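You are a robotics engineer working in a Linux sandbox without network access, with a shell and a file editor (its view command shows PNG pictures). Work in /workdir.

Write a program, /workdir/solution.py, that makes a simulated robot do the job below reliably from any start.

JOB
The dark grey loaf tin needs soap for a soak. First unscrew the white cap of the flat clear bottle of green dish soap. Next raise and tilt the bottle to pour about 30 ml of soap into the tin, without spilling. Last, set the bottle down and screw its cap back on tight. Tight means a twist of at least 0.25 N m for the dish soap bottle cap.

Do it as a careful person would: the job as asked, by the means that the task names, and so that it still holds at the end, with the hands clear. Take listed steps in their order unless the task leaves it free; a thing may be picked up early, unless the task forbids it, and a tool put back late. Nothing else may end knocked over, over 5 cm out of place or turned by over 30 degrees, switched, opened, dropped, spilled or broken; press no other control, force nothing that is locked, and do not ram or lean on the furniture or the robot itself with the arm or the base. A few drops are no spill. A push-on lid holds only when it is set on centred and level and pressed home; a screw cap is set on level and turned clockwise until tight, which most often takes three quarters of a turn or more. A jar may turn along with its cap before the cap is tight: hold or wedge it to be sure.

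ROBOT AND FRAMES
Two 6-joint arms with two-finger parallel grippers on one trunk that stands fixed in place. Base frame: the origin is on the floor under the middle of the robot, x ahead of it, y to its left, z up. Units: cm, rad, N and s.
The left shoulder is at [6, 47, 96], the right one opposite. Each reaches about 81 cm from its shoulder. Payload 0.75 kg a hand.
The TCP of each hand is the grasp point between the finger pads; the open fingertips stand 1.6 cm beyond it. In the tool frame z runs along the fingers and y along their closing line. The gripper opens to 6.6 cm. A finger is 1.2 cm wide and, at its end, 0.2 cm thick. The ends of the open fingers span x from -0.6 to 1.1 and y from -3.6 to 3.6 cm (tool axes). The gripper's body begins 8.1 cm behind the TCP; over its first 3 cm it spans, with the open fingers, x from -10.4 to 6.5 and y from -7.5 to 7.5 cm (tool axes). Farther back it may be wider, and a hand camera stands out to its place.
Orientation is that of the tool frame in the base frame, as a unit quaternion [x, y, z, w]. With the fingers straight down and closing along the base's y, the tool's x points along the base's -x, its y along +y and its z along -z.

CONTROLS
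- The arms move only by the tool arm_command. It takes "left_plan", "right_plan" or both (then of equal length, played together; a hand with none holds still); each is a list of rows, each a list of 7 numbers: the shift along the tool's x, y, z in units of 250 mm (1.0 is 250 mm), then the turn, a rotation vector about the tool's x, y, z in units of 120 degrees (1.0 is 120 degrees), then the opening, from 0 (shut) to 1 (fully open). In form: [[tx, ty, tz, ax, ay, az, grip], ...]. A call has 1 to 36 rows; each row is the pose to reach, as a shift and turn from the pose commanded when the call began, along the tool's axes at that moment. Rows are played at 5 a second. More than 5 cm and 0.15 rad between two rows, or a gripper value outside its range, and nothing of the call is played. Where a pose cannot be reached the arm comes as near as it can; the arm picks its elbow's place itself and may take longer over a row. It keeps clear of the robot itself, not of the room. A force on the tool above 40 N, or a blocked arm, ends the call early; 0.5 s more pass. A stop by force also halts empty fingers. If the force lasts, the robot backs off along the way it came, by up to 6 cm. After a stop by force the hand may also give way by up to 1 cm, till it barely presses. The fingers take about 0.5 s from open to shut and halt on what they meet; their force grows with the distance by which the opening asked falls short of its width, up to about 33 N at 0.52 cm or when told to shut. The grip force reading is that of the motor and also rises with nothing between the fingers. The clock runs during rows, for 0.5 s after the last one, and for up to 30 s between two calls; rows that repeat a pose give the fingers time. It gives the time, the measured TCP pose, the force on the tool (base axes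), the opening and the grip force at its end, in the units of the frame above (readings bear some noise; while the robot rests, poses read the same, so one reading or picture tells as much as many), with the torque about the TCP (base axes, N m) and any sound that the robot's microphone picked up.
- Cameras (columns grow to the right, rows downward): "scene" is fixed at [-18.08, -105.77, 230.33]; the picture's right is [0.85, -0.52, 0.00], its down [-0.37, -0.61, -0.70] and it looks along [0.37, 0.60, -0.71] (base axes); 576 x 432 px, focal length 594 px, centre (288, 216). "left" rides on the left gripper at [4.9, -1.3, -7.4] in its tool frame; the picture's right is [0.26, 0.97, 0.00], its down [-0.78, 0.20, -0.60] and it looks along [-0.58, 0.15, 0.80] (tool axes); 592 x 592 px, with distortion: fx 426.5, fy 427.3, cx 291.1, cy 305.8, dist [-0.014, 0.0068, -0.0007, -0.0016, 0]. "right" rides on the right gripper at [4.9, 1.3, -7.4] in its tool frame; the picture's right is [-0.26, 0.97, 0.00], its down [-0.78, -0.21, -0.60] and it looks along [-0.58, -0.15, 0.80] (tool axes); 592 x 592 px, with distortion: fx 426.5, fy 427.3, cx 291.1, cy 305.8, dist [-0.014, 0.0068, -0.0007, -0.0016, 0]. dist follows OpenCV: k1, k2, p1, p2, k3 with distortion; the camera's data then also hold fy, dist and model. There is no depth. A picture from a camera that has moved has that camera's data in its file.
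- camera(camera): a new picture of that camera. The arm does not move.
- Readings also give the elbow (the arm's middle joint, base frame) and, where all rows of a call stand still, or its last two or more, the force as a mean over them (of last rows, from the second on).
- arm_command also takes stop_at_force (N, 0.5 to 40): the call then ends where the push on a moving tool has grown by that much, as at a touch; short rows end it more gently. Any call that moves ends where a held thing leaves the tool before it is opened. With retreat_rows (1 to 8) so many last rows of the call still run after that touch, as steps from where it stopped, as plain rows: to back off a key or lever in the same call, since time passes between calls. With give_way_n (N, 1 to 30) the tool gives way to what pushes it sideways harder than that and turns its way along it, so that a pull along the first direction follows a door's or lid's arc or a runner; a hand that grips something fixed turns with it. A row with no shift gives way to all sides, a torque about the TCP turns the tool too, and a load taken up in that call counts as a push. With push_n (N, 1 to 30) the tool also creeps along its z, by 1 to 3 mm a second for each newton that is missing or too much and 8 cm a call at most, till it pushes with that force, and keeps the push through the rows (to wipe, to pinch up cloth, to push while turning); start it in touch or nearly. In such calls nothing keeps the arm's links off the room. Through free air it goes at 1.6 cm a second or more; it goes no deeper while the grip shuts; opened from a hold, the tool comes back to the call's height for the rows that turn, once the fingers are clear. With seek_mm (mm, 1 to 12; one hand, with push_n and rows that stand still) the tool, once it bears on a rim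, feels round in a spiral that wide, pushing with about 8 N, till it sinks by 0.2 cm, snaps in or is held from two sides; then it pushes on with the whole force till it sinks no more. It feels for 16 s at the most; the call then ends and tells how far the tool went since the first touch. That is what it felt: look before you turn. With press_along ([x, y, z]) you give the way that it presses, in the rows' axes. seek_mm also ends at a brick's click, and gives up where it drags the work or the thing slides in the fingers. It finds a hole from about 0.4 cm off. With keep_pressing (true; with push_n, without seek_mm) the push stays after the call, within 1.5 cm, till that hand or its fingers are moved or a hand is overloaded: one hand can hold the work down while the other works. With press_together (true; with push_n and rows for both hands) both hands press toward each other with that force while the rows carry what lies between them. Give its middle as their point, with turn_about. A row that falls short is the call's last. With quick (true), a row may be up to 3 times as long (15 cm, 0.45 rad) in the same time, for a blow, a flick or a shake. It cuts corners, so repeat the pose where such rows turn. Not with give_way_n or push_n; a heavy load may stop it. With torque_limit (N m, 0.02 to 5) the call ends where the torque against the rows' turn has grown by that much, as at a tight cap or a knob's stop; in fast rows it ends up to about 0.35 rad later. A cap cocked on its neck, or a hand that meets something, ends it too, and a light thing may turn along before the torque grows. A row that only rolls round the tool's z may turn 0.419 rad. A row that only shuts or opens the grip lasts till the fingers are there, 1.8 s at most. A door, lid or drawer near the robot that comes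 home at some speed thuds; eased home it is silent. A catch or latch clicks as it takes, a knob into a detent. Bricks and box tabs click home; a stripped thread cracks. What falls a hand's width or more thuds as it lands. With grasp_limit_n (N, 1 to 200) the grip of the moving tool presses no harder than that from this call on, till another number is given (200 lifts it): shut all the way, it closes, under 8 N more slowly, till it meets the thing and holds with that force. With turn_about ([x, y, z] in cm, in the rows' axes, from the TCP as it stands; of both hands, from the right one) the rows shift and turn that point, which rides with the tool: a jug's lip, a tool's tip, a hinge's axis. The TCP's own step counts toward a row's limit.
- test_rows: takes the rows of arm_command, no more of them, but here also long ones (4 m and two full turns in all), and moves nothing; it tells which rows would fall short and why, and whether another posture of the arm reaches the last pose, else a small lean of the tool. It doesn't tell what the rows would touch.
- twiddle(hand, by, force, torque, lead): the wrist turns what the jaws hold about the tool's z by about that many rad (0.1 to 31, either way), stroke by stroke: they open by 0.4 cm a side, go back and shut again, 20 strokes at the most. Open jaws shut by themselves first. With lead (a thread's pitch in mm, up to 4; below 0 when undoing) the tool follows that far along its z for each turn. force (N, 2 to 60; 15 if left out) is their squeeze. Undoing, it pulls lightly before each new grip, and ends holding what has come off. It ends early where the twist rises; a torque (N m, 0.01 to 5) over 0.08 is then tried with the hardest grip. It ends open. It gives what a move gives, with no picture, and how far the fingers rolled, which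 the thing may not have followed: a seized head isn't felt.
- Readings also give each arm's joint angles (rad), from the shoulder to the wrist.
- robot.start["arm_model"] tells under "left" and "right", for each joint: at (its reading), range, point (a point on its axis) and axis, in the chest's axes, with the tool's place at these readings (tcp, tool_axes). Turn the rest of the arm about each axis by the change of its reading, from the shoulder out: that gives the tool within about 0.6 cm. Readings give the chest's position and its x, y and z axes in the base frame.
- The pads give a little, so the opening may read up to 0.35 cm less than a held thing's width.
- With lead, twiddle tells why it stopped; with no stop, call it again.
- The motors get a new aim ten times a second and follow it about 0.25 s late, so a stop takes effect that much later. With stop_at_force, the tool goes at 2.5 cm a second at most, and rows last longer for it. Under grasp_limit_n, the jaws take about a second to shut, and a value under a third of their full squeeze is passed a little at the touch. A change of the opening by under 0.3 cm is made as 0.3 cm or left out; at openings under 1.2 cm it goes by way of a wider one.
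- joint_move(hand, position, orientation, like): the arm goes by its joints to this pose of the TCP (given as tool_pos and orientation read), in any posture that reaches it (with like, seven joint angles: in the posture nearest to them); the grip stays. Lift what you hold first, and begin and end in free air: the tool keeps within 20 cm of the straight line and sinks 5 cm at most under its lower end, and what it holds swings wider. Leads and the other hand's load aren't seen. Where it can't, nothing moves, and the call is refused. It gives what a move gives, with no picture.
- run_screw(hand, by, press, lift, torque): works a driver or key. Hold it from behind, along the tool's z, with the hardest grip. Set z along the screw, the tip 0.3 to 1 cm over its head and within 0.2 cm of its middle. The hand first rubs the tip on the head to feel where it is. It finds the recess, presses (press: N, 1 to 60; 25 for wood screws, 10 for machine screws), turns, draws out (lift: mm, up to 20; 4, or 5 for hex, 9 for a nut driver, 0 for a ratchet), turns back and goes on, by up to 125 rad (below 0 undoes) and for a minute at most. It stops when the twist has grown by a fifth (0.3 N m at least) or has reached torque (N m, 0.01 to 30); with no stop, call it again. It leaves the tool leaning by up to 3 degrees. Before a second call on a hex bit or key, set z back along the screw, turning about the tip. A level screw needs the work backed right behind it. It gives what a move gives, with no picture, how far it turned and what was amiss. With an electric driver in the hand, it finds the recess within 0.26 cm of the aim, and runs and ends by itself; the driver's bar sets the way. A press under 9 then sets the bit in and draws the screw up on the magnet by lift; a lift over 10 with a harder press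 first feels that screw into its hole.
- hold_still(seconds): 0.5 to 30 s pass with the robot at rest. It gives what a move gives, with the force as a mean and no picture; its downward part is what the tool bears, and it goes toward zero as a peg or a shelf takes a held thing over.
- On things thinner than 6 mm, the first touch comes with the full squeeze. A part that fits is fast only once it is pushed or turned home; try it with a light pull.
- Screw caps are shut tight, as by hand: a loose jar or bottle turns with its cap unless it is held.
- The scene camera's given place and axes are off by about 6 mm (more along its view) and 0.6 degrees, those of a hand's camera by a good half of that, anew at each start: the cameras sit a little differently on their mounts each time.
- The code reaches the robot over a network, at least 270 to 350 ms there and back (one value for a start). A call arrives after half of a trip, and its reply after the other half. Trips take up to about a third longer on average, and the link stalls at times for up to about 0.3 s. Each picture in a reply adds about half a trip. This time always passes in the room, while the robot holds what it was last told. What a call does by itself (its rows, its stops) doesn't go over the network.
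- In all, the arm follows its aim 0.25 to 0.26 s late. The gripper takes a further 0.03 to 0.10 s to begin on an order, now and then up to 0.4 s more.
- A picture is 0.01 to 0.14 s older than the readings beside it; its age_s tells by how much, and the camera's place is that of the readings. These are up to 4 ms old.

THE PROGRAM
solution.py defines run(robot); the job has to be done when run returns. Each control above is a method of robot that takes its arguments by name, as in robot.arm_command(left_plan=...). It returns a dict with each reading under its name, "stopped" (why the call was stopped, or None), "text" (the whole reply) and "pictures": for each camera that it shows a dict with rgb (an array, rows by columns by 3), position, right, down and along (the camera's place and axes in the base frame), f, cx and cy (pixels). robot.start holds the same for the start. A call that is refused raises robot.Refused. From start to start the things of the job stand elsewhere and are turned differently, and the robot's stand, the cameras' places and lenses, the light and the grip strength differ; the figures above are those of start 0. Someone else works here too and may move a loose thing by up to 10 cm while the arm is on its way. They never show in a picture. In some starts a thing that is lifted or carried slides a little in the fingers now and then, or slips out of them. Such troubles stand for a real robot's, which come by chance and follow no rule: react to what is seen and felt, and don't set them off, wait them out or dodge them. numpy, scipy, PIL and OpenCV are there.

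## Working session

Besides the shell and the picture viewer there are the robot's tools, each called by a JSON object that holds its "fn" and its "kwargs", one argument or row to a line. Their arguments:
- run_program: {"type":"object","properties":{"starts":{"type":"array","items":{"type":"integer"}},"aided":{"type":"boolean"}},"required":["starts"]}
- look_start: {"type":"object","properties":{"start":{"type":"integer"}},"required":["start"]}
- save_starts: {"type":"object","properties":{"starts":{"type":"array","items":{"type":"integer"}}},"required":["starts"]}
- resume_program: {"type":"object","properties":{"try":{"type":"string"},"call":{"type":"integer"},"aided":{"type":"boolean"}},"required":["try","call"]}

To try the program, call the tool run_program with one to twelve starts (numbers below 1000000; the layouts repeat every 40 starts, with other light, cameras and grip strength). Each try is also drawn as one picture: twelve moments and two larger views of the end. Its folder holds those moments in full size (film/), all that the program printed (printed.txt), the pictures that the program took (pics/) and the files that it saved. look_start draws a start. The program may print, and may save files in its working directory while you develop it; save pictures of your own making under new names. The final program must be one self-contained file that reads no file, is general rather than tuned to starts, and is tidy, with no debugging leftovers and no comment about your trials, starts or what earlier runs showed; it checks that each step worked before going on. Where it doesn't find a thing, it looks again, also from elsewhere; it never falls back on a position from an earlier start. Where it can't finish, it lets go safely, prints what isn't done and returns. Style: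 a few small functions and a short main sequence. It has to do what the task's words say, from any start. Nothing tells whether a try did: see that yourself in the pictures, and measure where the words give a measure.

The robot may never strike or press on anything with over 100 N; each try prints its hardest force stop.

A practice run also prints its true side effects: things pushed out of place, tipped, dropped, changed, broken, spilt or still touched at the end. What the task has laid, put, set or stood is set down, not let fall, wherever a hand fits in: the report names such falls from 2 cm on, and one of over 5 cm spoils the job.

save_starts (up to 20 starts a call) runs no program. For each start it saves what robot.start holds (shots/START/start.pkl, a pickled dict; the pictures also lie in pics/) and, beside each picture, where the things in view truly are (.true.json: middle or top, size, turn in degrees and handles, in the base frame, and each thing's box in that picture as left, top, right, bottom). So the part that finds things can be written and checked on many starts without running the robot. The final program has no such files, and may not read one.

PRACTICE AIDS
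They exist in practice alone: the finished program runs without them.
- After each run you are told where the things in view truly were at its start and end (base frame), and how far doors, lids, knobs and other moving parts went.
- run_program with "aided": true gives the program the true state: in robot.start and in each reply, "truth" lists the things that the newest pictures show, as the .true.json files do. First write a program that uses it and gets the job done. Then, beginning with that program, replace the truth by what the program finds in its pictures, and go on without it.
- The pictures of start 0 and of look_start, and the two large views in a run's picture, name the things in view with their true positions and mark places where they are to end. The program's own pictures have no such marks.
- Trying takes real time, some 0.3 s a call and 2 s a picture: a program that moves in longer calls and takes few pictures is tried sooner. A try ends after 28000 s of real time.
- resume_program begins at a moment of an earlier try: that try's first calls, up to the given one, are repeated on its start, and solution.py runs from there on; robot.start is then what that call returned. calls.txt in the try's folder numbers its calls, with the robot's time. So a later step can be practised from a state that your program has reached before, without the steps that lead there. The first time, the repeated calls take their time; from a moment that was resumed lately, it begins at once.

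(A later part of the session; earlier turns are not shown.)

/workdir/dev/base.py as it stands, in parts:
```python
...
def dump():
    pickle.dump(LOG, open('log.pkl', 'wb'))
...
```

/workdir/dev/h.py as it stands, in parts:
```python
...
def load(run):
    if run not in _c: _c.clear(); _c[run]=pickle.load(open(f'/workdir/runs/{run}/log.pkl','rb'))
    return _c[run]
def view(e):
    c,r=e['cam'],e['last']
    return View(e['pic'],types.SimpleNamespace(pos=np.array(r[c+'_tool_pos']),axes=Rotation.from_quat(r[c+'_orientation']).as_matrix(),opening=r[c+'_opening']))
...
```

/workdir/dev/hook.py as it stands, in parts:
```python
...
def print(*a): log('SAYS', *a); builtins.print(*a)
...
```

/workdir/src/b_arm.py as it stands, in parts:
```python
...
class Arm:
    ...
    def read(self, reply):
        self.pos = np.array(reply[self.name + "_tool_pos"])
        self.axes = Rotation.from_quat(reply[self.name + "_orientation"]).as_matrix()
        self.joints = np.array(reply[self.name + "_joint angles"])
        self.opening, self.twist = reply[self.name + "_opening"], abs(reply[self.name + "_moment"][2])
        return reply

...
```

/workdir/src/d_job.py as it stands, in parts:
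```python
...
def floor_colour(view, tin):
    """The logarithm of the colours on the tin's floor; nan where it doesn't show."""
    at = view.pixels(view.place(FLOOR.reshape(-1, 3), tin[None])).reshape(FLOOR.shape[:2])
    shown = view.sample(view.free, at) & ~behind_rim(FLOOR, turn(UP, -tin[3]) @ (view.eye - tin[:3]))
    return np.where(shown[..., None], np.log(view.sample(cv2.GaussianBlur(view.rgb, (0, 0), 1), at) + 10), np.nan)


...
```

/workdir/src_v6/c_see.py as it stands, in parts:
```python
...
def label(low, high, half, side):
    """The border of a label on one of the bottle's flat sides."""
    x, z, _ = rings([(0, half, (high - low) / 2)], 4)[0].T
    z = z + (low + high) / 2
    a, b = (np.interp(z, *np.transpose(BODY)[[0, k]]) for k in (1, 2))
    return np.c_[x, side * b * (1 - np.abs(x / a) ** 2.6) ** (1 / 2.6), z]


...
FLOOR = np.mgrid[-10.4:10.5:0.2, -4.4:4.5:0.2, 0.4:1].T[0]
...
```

{"fn": "resume_program", "kwargs": {
  "try": "027_start55",
  "call": 107,
  "aided": true
}}

```text
start 55: the program ran to its end; ended at 366 s after 8 calls; force stops 0; side effects: dish soap tipped; spilled 84 ml or g; dish soap is still touched; dish soap/cap is still touched; something was spilt; picture: runs/040_start55/film.png
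truly, at the start (base frame, cm): dish soap bottle middle [60.2, -24.0, 100.7], turned 162.0 degrees; loaf tin middle [53.3, 14.9, 93.5], turned -177.0 degrees; dish brush middle [32.0, 70.0, 92.0], turned -90.0 degrees; dish soap bottle cap middle [60.2, -24.0, 110.8], turned 162.0 degrees; mug of coffee middle [59.0, 61.5, 94.7], turned -120.0 degrees; porridge bowl middle [60.5, 33.5, 93.4], turned -90.0 degrees; used fork middle [60.0, 46.0, 91.1], turned -6.0 degrees; greasy spoon middle [60.0, 51.0, 90.9], turned 3.0 degrees
truly, at the end (base frame, cm): dish soap bottle middle [49.0, -11.6, 109.4], turned -161.0 degrees; loaf tin middle [53.3, 14.9, 93.5], turned -177.0 degrees; dish soap bottle cap middle [45.0, 27.1, 123.2], turned 175.0 degrees; used mug middle [71.0, -3.5, 94.7], turned -140.0 degrees; porridge bowl middle [60.5, 33.5, 93.4], turned -90.0 degrees; top drawer middle [47.5, 8.4, 77.4], slid to 0.0 (shut 0.0, open 42.0); china salt pot middle [82.2, -11.2, 93.7], turned -90.0 degrees; furred glass middle [79.0, 7.0, 94.6], turned -90.0 degrees; olive oil bottle cap middle [87.7, -15.8, 105.6], turned -93.0 degrees; used fork middle [60.0, 46.0, 91.1], turned -6.0 degrees; sink stopper middle [83.5, -3.5, 91.3], turned -90.0 degrees; tomato middle [74.4, 29.8, 92.6]; olive oil bottle middle [87.7, -15.8, 98.1], turned -93.0 degrees; kettle switch middle [73.3, 43.3, 93.8], turned to 0.0 degrees (shut 0.0, open 14.0); greasy spoon middle [60.0, 51.0, 90.9], turned 3.0 degrees
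truly, parts that move: tap spout turns from 0 (shut) to -70 (open) degrees: 0 at the start, 0 to 0 on the way, 0 at the end; tap lever turns from 0 (shut) to 26 (open) degrees: 0 at the start, 0 to 0 on the way, 0 at the end; tap temperature collar turns from 0 (shut) to 88 (open) degrees: -0 at the start, -0 to -0 on the way, -0 at the end; top drawer slides from 0 (shut) to 420 (open) mm: 0 at the start, 0 to 0 on the way, 0 at the end; kettle switch turns from 0 (shut) to 14 (open) degrees: 0 at the start, 0 to 0 on the way, 0 at the end; kettle lid turns from 0 (shut) to 82 (open) degrees: -0 at the start, -0 to -0 on the way, -0 at the end; spray bottle trigger turns from 0 (shut) to 20 (open) degrees: -0 at the start, -0 to -0 on the way, -0 at the end
```

{"fn": "resume_program", "kwargs": {
  "try": "027_start55",
  "call": 161,
  "aided": true
}}

```text
start 55: the program ran to its end; ended at 442 s after 8 calls; force stops 0; side effects: dish soap tipped; spilled 55 ml or g; dish soap is still touched; dish soap/cap is still touched; something was spilt; picture: runs/041_start55/film.png
truly, at the start (base frame, cm): dish soap bottle middle [60.2, -24.0, 100.7], turned 162.0 degrees; loaf tin middle [53.3, 14.9, 93.5], turned -177.0 degrees; dish brush middle [32.0, 70.0, 92.0], turned -90.0 degrees; dish soap bottle cap middle [60.2, -24.0, 110.8], turned 162.0 degrees; mug of coffee middle [59.0, 61.5, 94.7], turned -120.0 degrees; porridge bowl middle [60.5, 33.5, 93.4], turned -90.0 degrees; used fork middle [60.0, 46.0, 91.1], turned -6.0 degrees; greasy spoon middle [60.0, 51.0, 90.9], turned 3.0 degrees
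truly, at the end (base frame, cm): dish soap bottle middle [49.0, -11.6, 109.5], turned -161.0 degrees; loaf tin middle [53.3, 14.9, 93.5], turned -177.0 degrees; dish soap bottle cap middle [44.9, 27.0, 123.3], turned 175.0 degrees; used mug middle [71.0, -3.5, 94.7], turned -140.0 degrees; porridge bowl middle [60.5, 33.5, 93.4], turned -90.0 degrees; top drawer middle [47.5, 8.4, 77.4], slid to 0.0 (shut 0.0, open 42.0); china salt pot middle [82.2, -11.2, 93.7], turned -90.0 degrees; furred glass middle [79.0, 7.0, 94.6], turned -90.0 degrees; olive oil bottle cap middle [87.7, -15.8, 105.6], turned -93.0 degrees; sink stopper middle [83.5, -3.5, 91.3], turned -90.0 degrees; used fork middle [60.0, 46.0, 91.1], turned -6.0 degrees; tomato middle [74.4, 29.8, 92.6]; olive oil bottle middle [87.7, -15.8, 98.1], turned -93.0 degrees; kettle switch middle [73.3, 43.3, 93.8], turned to 0.0 degrees (shut 0.0, open 14.0); greasy spoon middle [60.0, 51.0, 90.9], turned 3.0 degrees
truly, parts that move: top drawer slides from 0 (shut) to 420 (open) mm: 0 at the start, 0 to 0 on the way, 0 at the end; spray bottle trigger turns from 0 (shut) to 20 (open) degrees: -0 at the start, -0 to -0 on the way, -0 at the end; kettle switch turns from 0 (shut) to 14 (open) degrees: 0 at the start, 0 to 0 on the way, 0 at the end
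```

```bash
cd /workdir && cat > dev/vol.py <<'E'
import sys; sys.path.insert(0,'dev')
from h import *
exec(open('/workdir/src/d_job.py').read())
def wet_of(change):
    green, light = change @ [-0.5, 1, -0.5] > 0.06, change[..., 0]
    parts, count = ndimage.label(ndimage.binary_opening(green, iterations=2))
    if not count: return np.zeros(green.shape,bool)
    sizes = np.bincount(parts.ravel()) * (np.arange(count + 1) > 0)
    gleam = light > np.nanmedian(light[~green]) + 0.14
    wet = ndimage.binary_dilation(sizes[parts] > 0.15 * sizes.max(), iterations=10, mask=green | gleam).astype(np.uint8)
    cv2.fillConvexPoly(wet, cv2.convexHull(cv2.findNonZero(wet)), 1)
    ns = ndimage.distance_transform_edt(np.isnan(light), return_distances=False, return_indices=True)
    return wet[tuple(ns)]>0
D={}
for run in sorted(d[5:] for d in glob.glob('runs/027_*')+glob.glob('runs/026_*')):
    L=load(run); A=[e for e in L if e['tag'].startswith('aim_mouth')]
    if not A: continue
    first=A[-1]; tin=first['fits'][-1][1]; f0=floor_colour(view(first),tin)
    D[run]=[(e['n'],c,wet_of(c)) for e in L if e['tag']=='pour' for c in [floor_colour(view(e),tin)-f0]]
pickle.dump(D,open('/tmp/vol.pkl','wb'))
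E
python dev/vol.py; cat > dev/vol2.py <<'E'
import sys; sys.path.insert(0,'dev')
from h import *
D=pickle.load(open('/tmp/vol.pkl','rb'))
TRUE={('027_start49',159):42,('027_start57',161):39,('027_start43',158):37,('027_start56',192):31,('027_start52',155):30,('027_start55',161):29}
X=[];Y=[]
for run,S in D.items():
    S=[s for s in S if s[2].sum()*.04>2]; c0=FLOOR[S[0][2]].mean(0)
    r=np.linalg.norm(FLOOR-c0,axis=-1)
    for n,c,w in S:
        if (run,n) in TRUE or n==S[-1][0]:
            g=c@[-.5,1,-.5]; m=ndimage.binary_erosion(g>.06,iterations=2); A=w.sum()*.04
            R=np.percentile(r[w],98); t=TRUE.get((run,n),np.nan)
            print(run,n,f'A{A:.0f} c0{c0[:2]} cx{FLOOR[w].mean(0)[0]:.1f} R{R:.1f} mean(R-r){(R-r[w]).mean():.2f} g{np.median(g[m]):.3f} g75 {np.percentile(g[m],75):.3f} depth{t/A:.3f}')
E
python dev/vol2.py
```

```text
026_start14 158 A107 c0[ 0.55 -0.61] cx-0.2 R7.1 mean(R-r)3.04 g0.233 g75 0.256 depthnan
026_start16 181 A104 c0[-2.9  -0.28] cx-2.9 R6.7 mean(R-r)2.70 g0.199 g75 0.221 depthnan
026_start18 151 A102 c0[ 0.15 -0.4 ] cx0.1 R6.4 mean(R-r)2.51 g0.255 g75 0.277 depthnan
026_start22 160 A117 c0[-1.19 -0.87] cx-0.9 R7.2 mean(R-r)2.85 g0.243 g75 0.272 depthnan
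026_start31 157 A106 c0[-0.05 -0.37] cx-0.5 R6.8 mean(R-r)2.73 g0.244 g75 0.268 depthnan
026_start35 149 A102 c0[ 0.97 -0.11] cx0.8 R6.4 mean(R-r)2.50 g0.231 g75 0.260 depthnan
026_start39 159 A106 c0[-2.01 -2.07] cx-1.3 R7.6 mean(R-r)3.28 g0.218 g75 0.250 depthnan
026_start4 164 A107 c0[ 0.76 -0.22] cx1.1 R6.7 mean(R-r)2.68 g0.221 g75 0.236 depthnan
026_start8 165 A107 c0[-0.37  0.67] cx-0.8 R6.8 mean(R-r)2.76 g0.233 g75 0.263 depthnan
027_start43 158 A112 c0[-4.12 -0.79] cx-3.2 R7.5 mean(R-r)3.22 g0.261 g75 0.274 depth0.332
027_start46 169 A104 c0[-0.09  0.74] cx-0.1 R6.4 mean(R-r)2.44 g0.235 g75 0.274 depthnan
027_start47 166 A108 c0[-0.14 -0.97] cx-0.3 R6.6 mean(R-r)2.52 g0.219 g75 0.232 depthnan
027_start49 159 A106 c0[ 6.67 -1.02] cx3.8 R9.0 mean(R-r)4.26 g0.304 g75 0.365 depth0.395
027_start51 172 A107 c0[-4.34 -0.94] cx-3.5 R7.2 mean(R-r)3.04 g0.281 g75 0.310 depthnan
027_start52 155 A104 c0[-3.51 -0.26] cx-3.6 R6.5 mean(R-r)2.53 g0.237 g75 0.245 depth0.288
027_start55 161 A104 c0[ 1.58 -1.7 ] cx1.8 R6.9 mean(R-r)2.71 g0.222 g75 0.250 depth0.278
027_start56 192 A106 c0[-2.75 -0.23] cx-2.7 R6.8 mean(R-r)2.79 g0.198 g75 0.242 depth0.293
027_start57 161 A105 c0[-4.55 -0.41] cx-3.6 R7.1 mean(R-r)3.08 g0.304 g75 0.319 depth0.372
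027_start70 169 A109 c0[-3.23 -0.9 ] cx-3.1 R6.7 mean(R-r)2.62 g0.241 g75 0.258 depthnan
027_start77 180 A111 c0[ 0.97 -0.75] cx1.1 R6.7 mean(R-r)2.61 g0.239 g75 0.258 depthnan
027_start79 169 A105 c0[ 2.3  -0.76] cx1.2 R7.3 mean(R-r)3.23 g0.229 g75 0.258 depthnan
```

```bash
cd /workdir && wc -l src/*.py && cat build.sh && cat src/a_head.py src/b_arm.py
```

```text
   49 src/a_head.py
  189 src/b_arm.py
  185 src/c_see.py
  509 src/d_job.py
  932 total
cd /workdir; cat src/a_head.py src/b_arm.py src/c_see.py src/d_job.py $@ > solution.py; python -m py_compile solution.py
"""Pour about 30 ml of dish soap into the loaf tin and close the bottle again.

The right hand carries, holds and tilts the bottle; the left hand works the cap and watches.
Lengths are in cm; angles are in degrees, except for joints and turns of the cap (rad).
"""
from contextlib import suppress

import cv2
import numpy as np
from scipy import ndimage, optimize
from scipy.spatial.transform import Rotation

UP = np.array([0.0, 0.0, 1.0])
COUNTER = 90.0                       # height of the worktop
CAP_HEIGHT, CAP_TOP = 1.8, 21.7
MOUTH_HEIGHT, WAIST_HEIGHT = 21.3, 13.0
SOAP = 30.0                          # ml
FILM = 0.27                          # depth of a puddle of soap
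READY = 70                           # tilt of the bottle at which no soap runs yet
POUR_REACH = 78.5                    # of the bottle's mouth from the right shoulder, with some to spare


class Failed(Exception):
    """A step didn't work."""


class Slipped(Failed):
    """A hand has lost what it held."""


def turn(axis, degrees):
    return Rotation.from_rotvec(np.asarray(axis, float) * np.radians(degrees)).as_matrix()


def ahead(heading):
    return turn(UP, heading)[:, 0]


def attitude(heading, pitch, roll=0.0):
    """Tool axes with the fingers along heading, pitch below level; at roll 0 the camera is underneath."""
    return turn(UP, heading) @ turn([0, 1, 0], 90 + pitch) @ turn(UP, roll)


def unit(v):
    return v / (np.linalg.norm(v, axis=-1, keepdims=True) + 1e-12)


def wrap(angle, period):
    return (angle + period / 2) % period - period / 2


# ---------------------------------------------------------------- arms

class Arm:
    """One arm: its kinematics, its last readings, and moves that make up for joint friction."""
    UPPER, FORE, HAND, CRANK = 30.59, 29.99, 19.97, 0.196
    LONGEST = 0.9935                                     # stretch at which the elbow is still safely bent
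    SINK = np.array([0, 0.013, 0, 0, 0, 0, 0])           # lets the stretched arm down by about a centimetre
    LAG = np.radians([[0, -0.1, 0, -0.35, 0, 0, 0],      # joint angles less those asked for, when they rise
                      [0.3, 1.9, 0, 0.45, 0, 0.5, 0]])   # and when they fall

    def __init__(self, robot, name):
        self.robot, self.name = robot, name
        self.side = 1 if name == "right" else -1
        self.shoulder = np.array([6.0, -47.0 * self.side, 96.0])
        self.lag = self.LAG.copy()
        self.limits = np.transpose(robot.start["arm_model"][name]["range"]) * 0.99
        self.limits[0, 3] = self.CRANK + 0.18
        self.way = np.zeros(7, int)          # row of self.lag that holds for each joint
        self.grip = 1.0
        self.read(robot.start)
        self.aim = (self.pos, self.axes)

    def read(self, reply):
        self.pos = np.array(reply[self.name + "_tool_pos"])
        self.axes = Rotation.from_quat(reply[self.name + "_orientation"]).as_matrix()
        self.joints = np.array(reply[self.name + "_joint angles"])
        self.opening, self.twist = reply[self.name + "_opening"], abs(reply[self.name + "_moment"][2])
        return reply

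    def facing(self, point):
        return np.degrees(np.arctan2(point[1] - self.shoulder[1], point[0] - self.shoulder[0]))

    def distance(self, points):
        return np.linalg.norm((points - self.shoulder)[..., :2], axis=-1)

    def stretch(self, pos, axes):
        """Distance of the wrist from the shoulder as a share of the most there is."""
        return np.linalg.norm(pos - self.HAND * axes[:, 2] - self.shoulder) / (self.UPPER + self.FORE)

    def pose_of(self, q):
        pan, upper, fore = self.side * q[0], q[1] + self.CRANK, q[1] + q[3]
        axes = (Rotation.from_euler("ZY", [pan, fore])
                * Rotation.from_euler("ZYZ", [self.side * q[4], q[5], self.side * q[6]])).as_matrix()
        out = self.UPPER * np.sin(upper) + self.FORE * np.sin(fore)
        high = self.UPPER * np.cos(upper) + self.FORE * np.cos(fore)
        return self.shoulder + [out * np.cos(pan), out * np.sin(pan), high] + self.HAND * axes[:, 2], axes

    def joints_for(self, pos, axes):
        wrist = (pos - self.HAND * axes[:, 2] - self.shoulder) / max(self.stretch(pos, axes) / self.LONGEST, 1)
        a, b, d = self.UPPER, self.FORE, np.linalg.norm(wrist)
        pan, lean = np.arctan2(wrist[1], wrist[0]), np.arccos(wrist[2] / d)
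        upper = lean - np.arccos((a * a + d * d - b * b) / (2 * a * d)) - self.CRANK
        fore = lean + np.arccos((b * b + d * d - a * a) / (2 * b * d))
        m = Rotation.from_euler("ZY", [pan, fore]).as_matrix().T @ axes
        twist, bend = np.arctan2(m[1, 2], m[0, 2]), np.arccos(np.clip(m[2, 2], -1, 1))
        roll = np.arctan2(m[1, 0] - m[0, 1], m[0, 0] + m[1, 1]) - twist
        options = [np.array([self.side * pan, upper, 0, fore - upper, self.side * wrap(twist + flip, 2 * np.pi),
                             sign * bend, self.side * wrap(roll - flip, 2 * np.pi)])
                   for flip, sign in ((0, 1), (np.pi, -1))]
        return min(options, key=lambda q: abs(q[4] - self.joints[4]) + 1.5 * (q[5] * self.joints[5] < 0)
                   + 8 * max(abs(q[4]) - 2.6, 0))

    def send(self, poses, **options):
        """Play poses as they are; returns why the arm stopped early, or None."""
        while poses:
            (pos, axes), rows = self.aim, []
            for p, r in poses[:36]:
                spin = Rotation.from_matrix(axes.T @ r).as_rotvec(degrees=True)
                if np.linalg.norm(spin) > 170:
                    break
                rows.append([*(axes.T @ (p - pos) / 25), *spin / 120, self.grip])
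            reply = self.read(self.robot.arm_command(**{self.name + "_plan": np.array(rows).tolist()}, **options))
            if reply["stopped"]:
                self.aim, self.lag = (self.pos, self.axes), self.LAG.copy()
                return reply["stopped"]
            if "out of reach" in reply["text"]:
                self.anchor()
                return "out of reach"
            self.aim, poses = poses[len(rows) - 1], poses[len(rows):]
        return None

    def anchor(self):
        """Command the pose that is read, after the robot has shifted the one that the rows count from."""
        self.aim, self.lag = (self.pos, self.axes), self.LAG.copy()
        with suppress(self.robot.Refused):
            self.read(self.robot.joint_move(hand=self.name, position=self.pos.tolist(),
                                            orientation=Rotation.from_matrix(self.axes).as_quat().tolist(),
                                            like=self.joints_for(*self.aim).tolist()))

    def drive(self, goal, step=4.0):
        """Go by the joints, asking for as much more as friction will hold each of them back."""
        for _ in range(4):
            self.way = np.where(np.abs(goal - self.joints) > 0.0015, goal < self.joints, self.way)
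            first, end = np.clip([self.joints, goal] - self.lag[self.way, range(7)], *self.limits)
            length = np.linalg.norm(self.pose_of(end)[0] - self.pose_of(first)[0])
            count = int(1.6 * max(length / step, np.abs(end - first).max() / 0.13)) + 2
            poses = [self.aim]
            for share in 0.5 - 0.5 * np.cos(np.linspace(0, np.pi, count + 1)[1:]):
                poses += between(poses[-1], self.pose_of(first + share * (end - first)))
            stopped = self.send(poses[1:])
            if not stopped:
                return end
            if "left the tool" in stopped:
                raise Slipped(f"the {self.name} hand lost what it held")
            if "force" in stopped and self.stretch(self.pos, self.axes) < 0.91:
                break                                # only a stretched arm reads its friction as such a force
            step /= 2
        raise Failed(f"the {self.name} arm was stopped: {stopped}")

    def go(self, pos, axes=None, within=0.6, step=4.0):
        """Move through free air, and again while the readings are too far off; lean outward if the reach needs it."""
        axes = self.axes if axes is None else axes
        outward = unit(np.cross(axes[:, 2], pos - self.shoulder))
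        goals = [np.clip(self.joints_for(pos, turn(outward, lean) @ axes), *self.limits) for lean in range(9)]
        goal = min(goals, key=lambda q: round(np.linalg.norm(self.pose_of(q)[0] - pos), 1))
        if np.linalg.norm(self.pose_of(goal)[0] - pos) > within:
            raise Failed(f"the {self.name} arm can't reach {np.round(pos)}")
        for _ in range(4):
            for_real = np.abs(goal - self.joints) > 0.0015
            asked = self.drive(goal, step)
            for j in (0, 1, 3, 5):
                if for_real[j]:
                    self.lag[self.way[j], j] = np.clip(self.joints[j] - asked[j], -0.1, 0.1)
            if np.linalg.norm(self.pos - self.pose_of(goal)[0]) < within:
                break

    def rest(self, press=0.0):
        """Take the strain off the joints, which would creep under it; bear down from the shoulder instead."""
        lag = self.LAG + np.clip(self.lag - self.LAG, -0.01, 0.01)
        easy = self.joints - lag.mean(axis=0) + press * self.SINK
        self.send(between(self.aim, self.pose_of(np.clip(easy, *self.limits))))

    def bear_down(self, poses):
        """Play poses while the tool creeps along its fingers to keep a light push."""
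        height = self.pos[2]
        if not self.send(poses, push_n=2):
            self.aim = (self.aim[0] + (self.pos[2] - height) * UP, self.aim[1])

    def glide(self, pos, axes):
        """Carry something along the straight line."""
        for pose in between((self.pos, self.axes), (pos, axes))[1:-1:2]:
            self.drive(self.joints_for(*pose), step=2.5)
        self.go(pos, axes, step=2.5)

    def roll(self, angle, rise=0.0, rate=0.35, **options):
        """Turn the wrist about the fingers (rad, clockwise seen from the wrist)."""
        pos, axes = self.aim
        return self.send([(pos + rise * s * UP, axes @ turn(UP, np.degrees(angle * s)))
                          for s in np.linspace(0, 1, int(abs(angle) / rate) + 2)[1:]], **options)

    def fingers(self, grip):
        self.grip = grip
        self.send([self.aim] * 2)
        return self.opening

    def lower(self, pos, axes):
        """Sink to pos, and on until what the hand holds bears on something."""
        asked = self.drive(self.joints_for(pos, axes), step=0.6)
        for count in range(8):
            height = self.pos[2]
            stopped = self.send([self.pose_of(asked + (count + share / 3) * self.SINK) for share in (1, 2, 3)])
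            if stopped or height - self.pos[2] < 0.3:
                return
        raise Failed(f"what the {self.name} hand holds found no footing")

    def withdraw(self, distance):
        """Open the fingers and draw them straight back."""
        self.rest()
        self.fingers(1)
        self.go(self.pos - distance * self.axes[:, 2], within=2.5, step=2)

    def stir(self, middle, radius):
        """Bear down and spiral the fingertips out from middle and back, from the wrist, which has the least friction."""
        (pos, axes), drift = self.aim, (self.pos - middle) * [1, 1, 0]
        shifts = [radius * np.sin(np.pi * s) ** 0.7 * ahead(1080 * s) - drift for s in np.arange(1, 30) / 30] + [-drift]
        leans = Rotation.from_rotvec(np.cross(shifts, UP) / self.HAND).as_matrix() @ axes
        self.bear_down([(pos + self.HAND * (lean - axes)[:, 2], lean) for lean in leans])

    def look(self):
        return View(self.robot.camera(camera=self.name)["pictures"][self.name], self)


def between(start, end):
    """Poses on the straight way to end, each within a row's reach of the one before."""
    shift, spin = end[0] - start[0], Rotation.from_matrix(end[1] @ start[1].T)
    count = int(max(np.linalg.norm(shift) / 4.8, spin.magnitude() / 0.145)) + 1
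    return [(start[0] + shift * s, (spin ** s).as_matrix() @ start[1]) for s in np.arange(1, count + 1) / count]
```

```bash
cd /workdir && cat src/c_see.py
```

```text
# ---------------------------------------------------------------- shapes

def rings(sections, power=2.0, count=48):
    """Level superellipses, one for each (height, half length, half width)."""
    height, a, b = np.array(sections, float).T[:, :, None]
    t = np.linspace(0, 2 * np.pi, count, endpoint=False)
    radius = (np.abs(np.cos(t)) ** power + np.abs(np.sin(t)) ** power) ** (-1 / power)
    return np.stack(np.broadcast_arrays(a * radius * np.cos(t), b * radius * np.sin(t), height), axis=-1)


def along_loop(points):
    return np.roll(points, -1, axis=-2) - np.roll(points, 1, axis=-2)


def skin(sections, power=2.0, spacing=0.25):
    """Points and normals of a smooth surface through the sections."""
    sections = np.array(sections, float)
    run = np.r_[0, np.cumsum(np.linalg.norm(np.diff(sections[:, :2], axis=0), axis=1))]
    points = rings(np.transpose([np.interp(np.arange(0, run[-1], spacing), run, c) for c in sections.T]), power)
    return points, unit(np.cross(along_loop(points), np.gradient(points, axis=0)))


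def oblong(height, a, b, corner):
    """A level rectangle with round corners, as evenly spaced points."""
    t = np.linspace(0, 2 * np.pi, 41) + 1e-3
    way = np.c_[np.cos(t), np.sin(t)]
    line = np.sign(way) * [a - corner, b - corner] + corner * way
    run = np.r_[0, np.cumsum(np.linalg.norm(np.diff(line, axis=0), axis=1))]
    return np.c_[np.transpose([np.interp(np.arange(0, run[-1], 0.8), run, c) for c in line.T]),
                 np.full(len(np.arange(0, run[-1], 0.8)), height)]


def label(low, high, half, side):
    """The border of a label on one of the bottle's flat sides."""
    x, z, _ = rings([(0, half, (high - low) / 2)], 4)[0].T
    z = z + (low + high) / 2
    a, b = (np.interp(z, *np.transpose(BODY)[[0, k]]) for k in (1, 2))
    return np.c_[x, side * b * (1 - np.abs(x / a) ** 2.6) ** (1 / 2.6), z]


class Shape:
    """Smooth surfaces and closed lines, about a point on the worktop."""

    def __init__(self, skins=(), loops=(), hidden=None):
        self.skins, self.loops, self.hidden = skins, loops, hidden

    def outline(self, eye):
        """Points of the edges that show from eye, and the way that they run."""
        parts = [(loop, along_loop(loop)) for loop in self.loops]
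        for points, normals in self.skins:
            front = np.sum(normals * (points - eye), axis=-1) < 0
            rim = front & ~ndimage.minimum_filter(front, footprint=[[0, 1, 0], [1, 1, 1], [0, 1, 0]], mode="nearest")
            parts.append((points[rim], np.cross(normals[rim], points[rim] - eye)))
        points, ways = (np.concatenate(column) for column in zip(*parts))
        shown = ~self.hidden(points, eye) if self.hidden else np.ones(len(points), bool)
        return points[shown], ways[shown]


def crossing(points, eye, height):
    """Where the sight lines to the points pass through a height."""
    return (eye + (points - eye) * ((eye[2] - height) / (eye[2] - points[..., 2:])))[..., :2]


def behind_rim(points, eye):
    return (points[..., 2] < 6) & np.any(np.abs(crossing(points, eye, 6.7)) > [11.6, 5.6], axis=-1)


def behind_cap(points, eye):
    return (points[:, 2] < 19.5) & (np.min([np.linalg.norm(crossing(points, eye, h), axis=1) for h in (20, 21.6)], 0) < 1.5)


BODY = [(0, 3.0, 1.5), (0.05, 3.4, 1.85), (0.4, 3.7, 2.1), (3, 3.92, 2.25), (4.5, 3.95, 2.25), (8, 3.75, 2.2),
        (10, 3.5, 2.1), (12.5, 3.33, 2.0), (14, 3.55, 2.1), (15.5, 3.8, 2.2), (16.5, 3.6, 2.15), (17.5, 3.1, 2.1),
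        (18.3, 2.4, 1.9), (18.9, 1.3, 1.3)]
CAP_SKIN = skin([(h, r, r) for h, r in ((19.9, 1.3), (19.9, 1.58), (20.3, 1.58), (20.4, 1.48), (21.55, 1.46),
                                        (21.7, 1.3), (21.7, 1.0))], spacing=0.1)
CAP_RIM = rings([(21.62, 1.42, 1.42)])[0]
CAP = Shape([CAP_SKIN], [CAP_RIM])
BOTTLE = Shape([CAP_SKIN, skin(BODY, 2.6, 0.4)], [CAP_RIM, label(1.7, 13, 3.0, -1), label(2.7, 10.6, 2.6, 1)], behind_cap)
OPEN = Shape([skin(BODY, 2.6, 0.4)], list(rings([(21.3, 1.27, 1.27), (21.3, 1.05, 1.05)])))
TIN = Shape([], [oblong(6.65, 12.5, 6.5, 1.6), oblong(6.65, 11.7, 5.7, 0.9), oblong(0.3, 10.5, 4.5, 0.5)], behind_rim)
FLOOR = np.mgrid[-10.4:10.5:0.2, -4.4:4.5:0.2, 0.4:1].T[0]
INSIDE = np.mgrid[-8.5:8.6:0.5, -2.5:2.6:0.5, 0:1].reshape(3, -1).T       # where the soap may land
PINCHES = np.array([[x, y, 0] for x in (-7, -3.5, 0, 3.5, 7) for y in (-6.1, 6.1)]
                   + [[-12.1, 0, 90], [12.1, 0, 90]])                     # places on the rim, and the way that it runs


# ---------------------------------------------------------------- pictures

LEFT_CAMERA = np.array([4.9, -1.3, -7.4])
PAST_FINGERS = turn([0, 1, 0], 11) @ turn(UP, 15)        # tool axes for which z shows in the picture's free strip


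class View:
    """A picture of a hand's camera, with its edges and the part that the fingers leave free."""
    FINGER = np.array([[-0.8, -0.1, 1.8], [1.3, -0.1, 1.8], [-2.2, 0, -5], [-2.2, 3.2, -5], [2.9, 3.2, -5]])

    def __init__(self, picture, arm):
        self.lens = np.array([[picture["f"], 0, picture["cx"]], [0, picture.get("fy", picture["f"]), picture["cy"]],
                              [0, 0, 1]])
        self.rgb = cv2.undistort(np.asarray(picture["rgb"], np.uint8), self.lens,
                                 np.array(picture.get("dist", [0] * 5), float)).astype(np.float32)
        self.eye, self.pivot = np.array(picture["position"]), arm.pos
        self.axes = np.array([picture["right"], picture["down"], picture["along"]])
        self.free = np.zeros(self.rgb.shape[:2], np.uint8)
        self.free[4:-4, 4:-4] = 1
        for side in (1, -1):
            self.hide((self.FINGER + [0, arm.opening / 2, 0]) * [1, side, 1] @ arm.axes.T + arm.pos)
        smooth = np.sqrt(cv2.GaussianBlur(self.rgb, (0, 0), 0.8) + 8)
        gradient = cv2.Sobel(smooth, -1, 1, 0) + 1j * cv2.Sobel(smooth, -1, 0, 1)
        power = np.sum(np.abs(gradient) ** 2, axis=2)
        self.edges = np.sum(gradient ** 2, axis=2) / (power + 3)

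    def pixels(self, points):
        """Places in the picture as column + i row."""
        q = (points - self.eye) @ (self.lens @ self.axes).T
        return (q[..., 0] + 1j * q[..., 1]) / np.maximum(q[..., 2], 0.5)

    def hide(self, points):
        at = self.pixels(points)
        cv2.fillConvexPoly(self.free, cv2.convexHull(np.c_[at.real, at.imag].astype(np.int32)), 0)

    def sample(self, image, at):
        rows, columns = image.shape[:2]
        return image[np.clip(at.imag + 0.5, 0, rows - 1).astype(int), np.clip(at.real + 0.5, 0, columns - 1).astype(int)]

    def place(self, points, poses):
        """Where the camera takes the points to be; a pose is x, y, z, yaw and the camera's own lean."""
        lean = Rotation.from_rotvec(poses[:, 4:] @ np.eye(2, 3), degrees=True).as_matrix()
        spin = Rotation.from_rotvec(poses[:, 3:4] * UP, degrees=True).as_matrix()
        shift = np.einsum("mij,mj->mi", lean, poses[:, :3] - self.pivot) + self.pivot
        return points @ np.swapaxes(lean @ spin, 1, 2) + shift[:, None]

    def trace(self, shape, pose, poses):
        points, ways = shape.outline(turn(UP, -pose[3]) @ (self.eye - pose[:3]))
        at = self.pixels(self.place(points, poses))
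        way = self.pixels(self.place(points + 0.1 * unit(ways), poses)) - at
        return at, way / (np.abs(way) + 1e-9)

    def match(self, shape, pose, poses, blur):
        """For each pose, how well the picture's edges follow the outline, and what share of it is in view."""
        field, scores = ndimage.gaussian_filter(self.edges * self.free, blur) * self.free, []
        for part in np.array_split(poses, len(poses) // 500 + 1):
            at, way = self.trace(shape, pose, part)
            scores.append([-(self.sample(field, at) * np.conj(way) ** 2).real.mean(axis=1),
                           self.sample(self.free, at).mean(axis=1)])
        return np.hstack(scores)

    def caps(self, middle, reach):
        """The places within reach of middle over which something looks like a white cap, best first."""
        middle = np.r_[middle[:2], COUNTER, 0, 0, 0]
        grid = middle + np.mgrid[-reach:reach:0.25, -reach:reach:0.25].T @ np.eye(2, 6)
        poses, pale = grid.reshape(-1, 6), self.rgb.min(axis=2)
        top = self.pixels(self.place(rings([(CAP_TOP, 0.8, 0.8)], count=8)[0], poses))
        white = np.minimum(self.sample(pale, top).min(axis=1) / np.percentile(pale, 99), 1)
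        score = (self.match(CAP, middle, poses, 2)[0] * white ** 2).reshape(grid.shape[:2])
        peaks = score == ndimage.maximum_filter(score, 15)
        return grid[peaks][np.argsort(-score[peaks]), :3]

    def find(self, shape, guess, span, coarse=0.5, count=4000, pin=None):
        """The pose within span of guess (x, y, z, yaw) at which the shape's edges fit best, and how well.

        With pin, the search begins with poses that show the shape's axis at that height where guess does.
        """
        rng = np.random.default_rng(0)
        guess, span = np.r_[guess, 0, 0], np.r_[span, 8, 8]
        poses, best = guess + span * rng.uniform(-1, 1, (count, 6)) * [1, 1, 0.5, 1, 0.7, 0.7], guess
        if pin:
            seems = self.place(np.array([pin * UP]), poses)[:, 0]
            poses[:, :2] += crossing(guess[:3] + pin * UP, self.eye, seems[:, 2:]) - seems[:, :2]
        widest = coarse * self.lens[0, 0] / np.linalg.norm(guess[:3] + 15 * UP - self.eye)
        for blur in np.geomspace(max(widest, 1.5), 0.6, 12):
            fits, seen = self.match(shape, best, poses, blur)
            off = ((poses - guess) / (span + 1e-6)) ** 2
            cost = 0.03 * off[:, [2, 4, 5]].sum(axis=1) + (off.max(axis=1) > 1) - fits / (seen + 0.3)
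            order = np.argsort(cost)[:40]
            best, fit = poses[order[0]], fits[order[0]] / max(seen[order[0]], 0.4)
            at, way = self.trace(shape, best, best + 0.02 * np.r_[np.zeros((1, 6)), np.diag(span)])
            slope = (((at[1:] - at[0]) * np.conj(way[0])).imag / (0.02 * blur))[:, self.sample(self.free, at[0]) > 0]
            spread = np.linalg.inv(slope @ slope.T / max(slope.shape[1], 1) + 12 * np.eye(6))
            steps = rng.multivariate_normal(np.zeros(6), 0.3 * spread, (24, 40)) * span
            poses = np.r_[poses[order], (poses[order] + steps).reshape(-1, 6)]
        return best, fit
```

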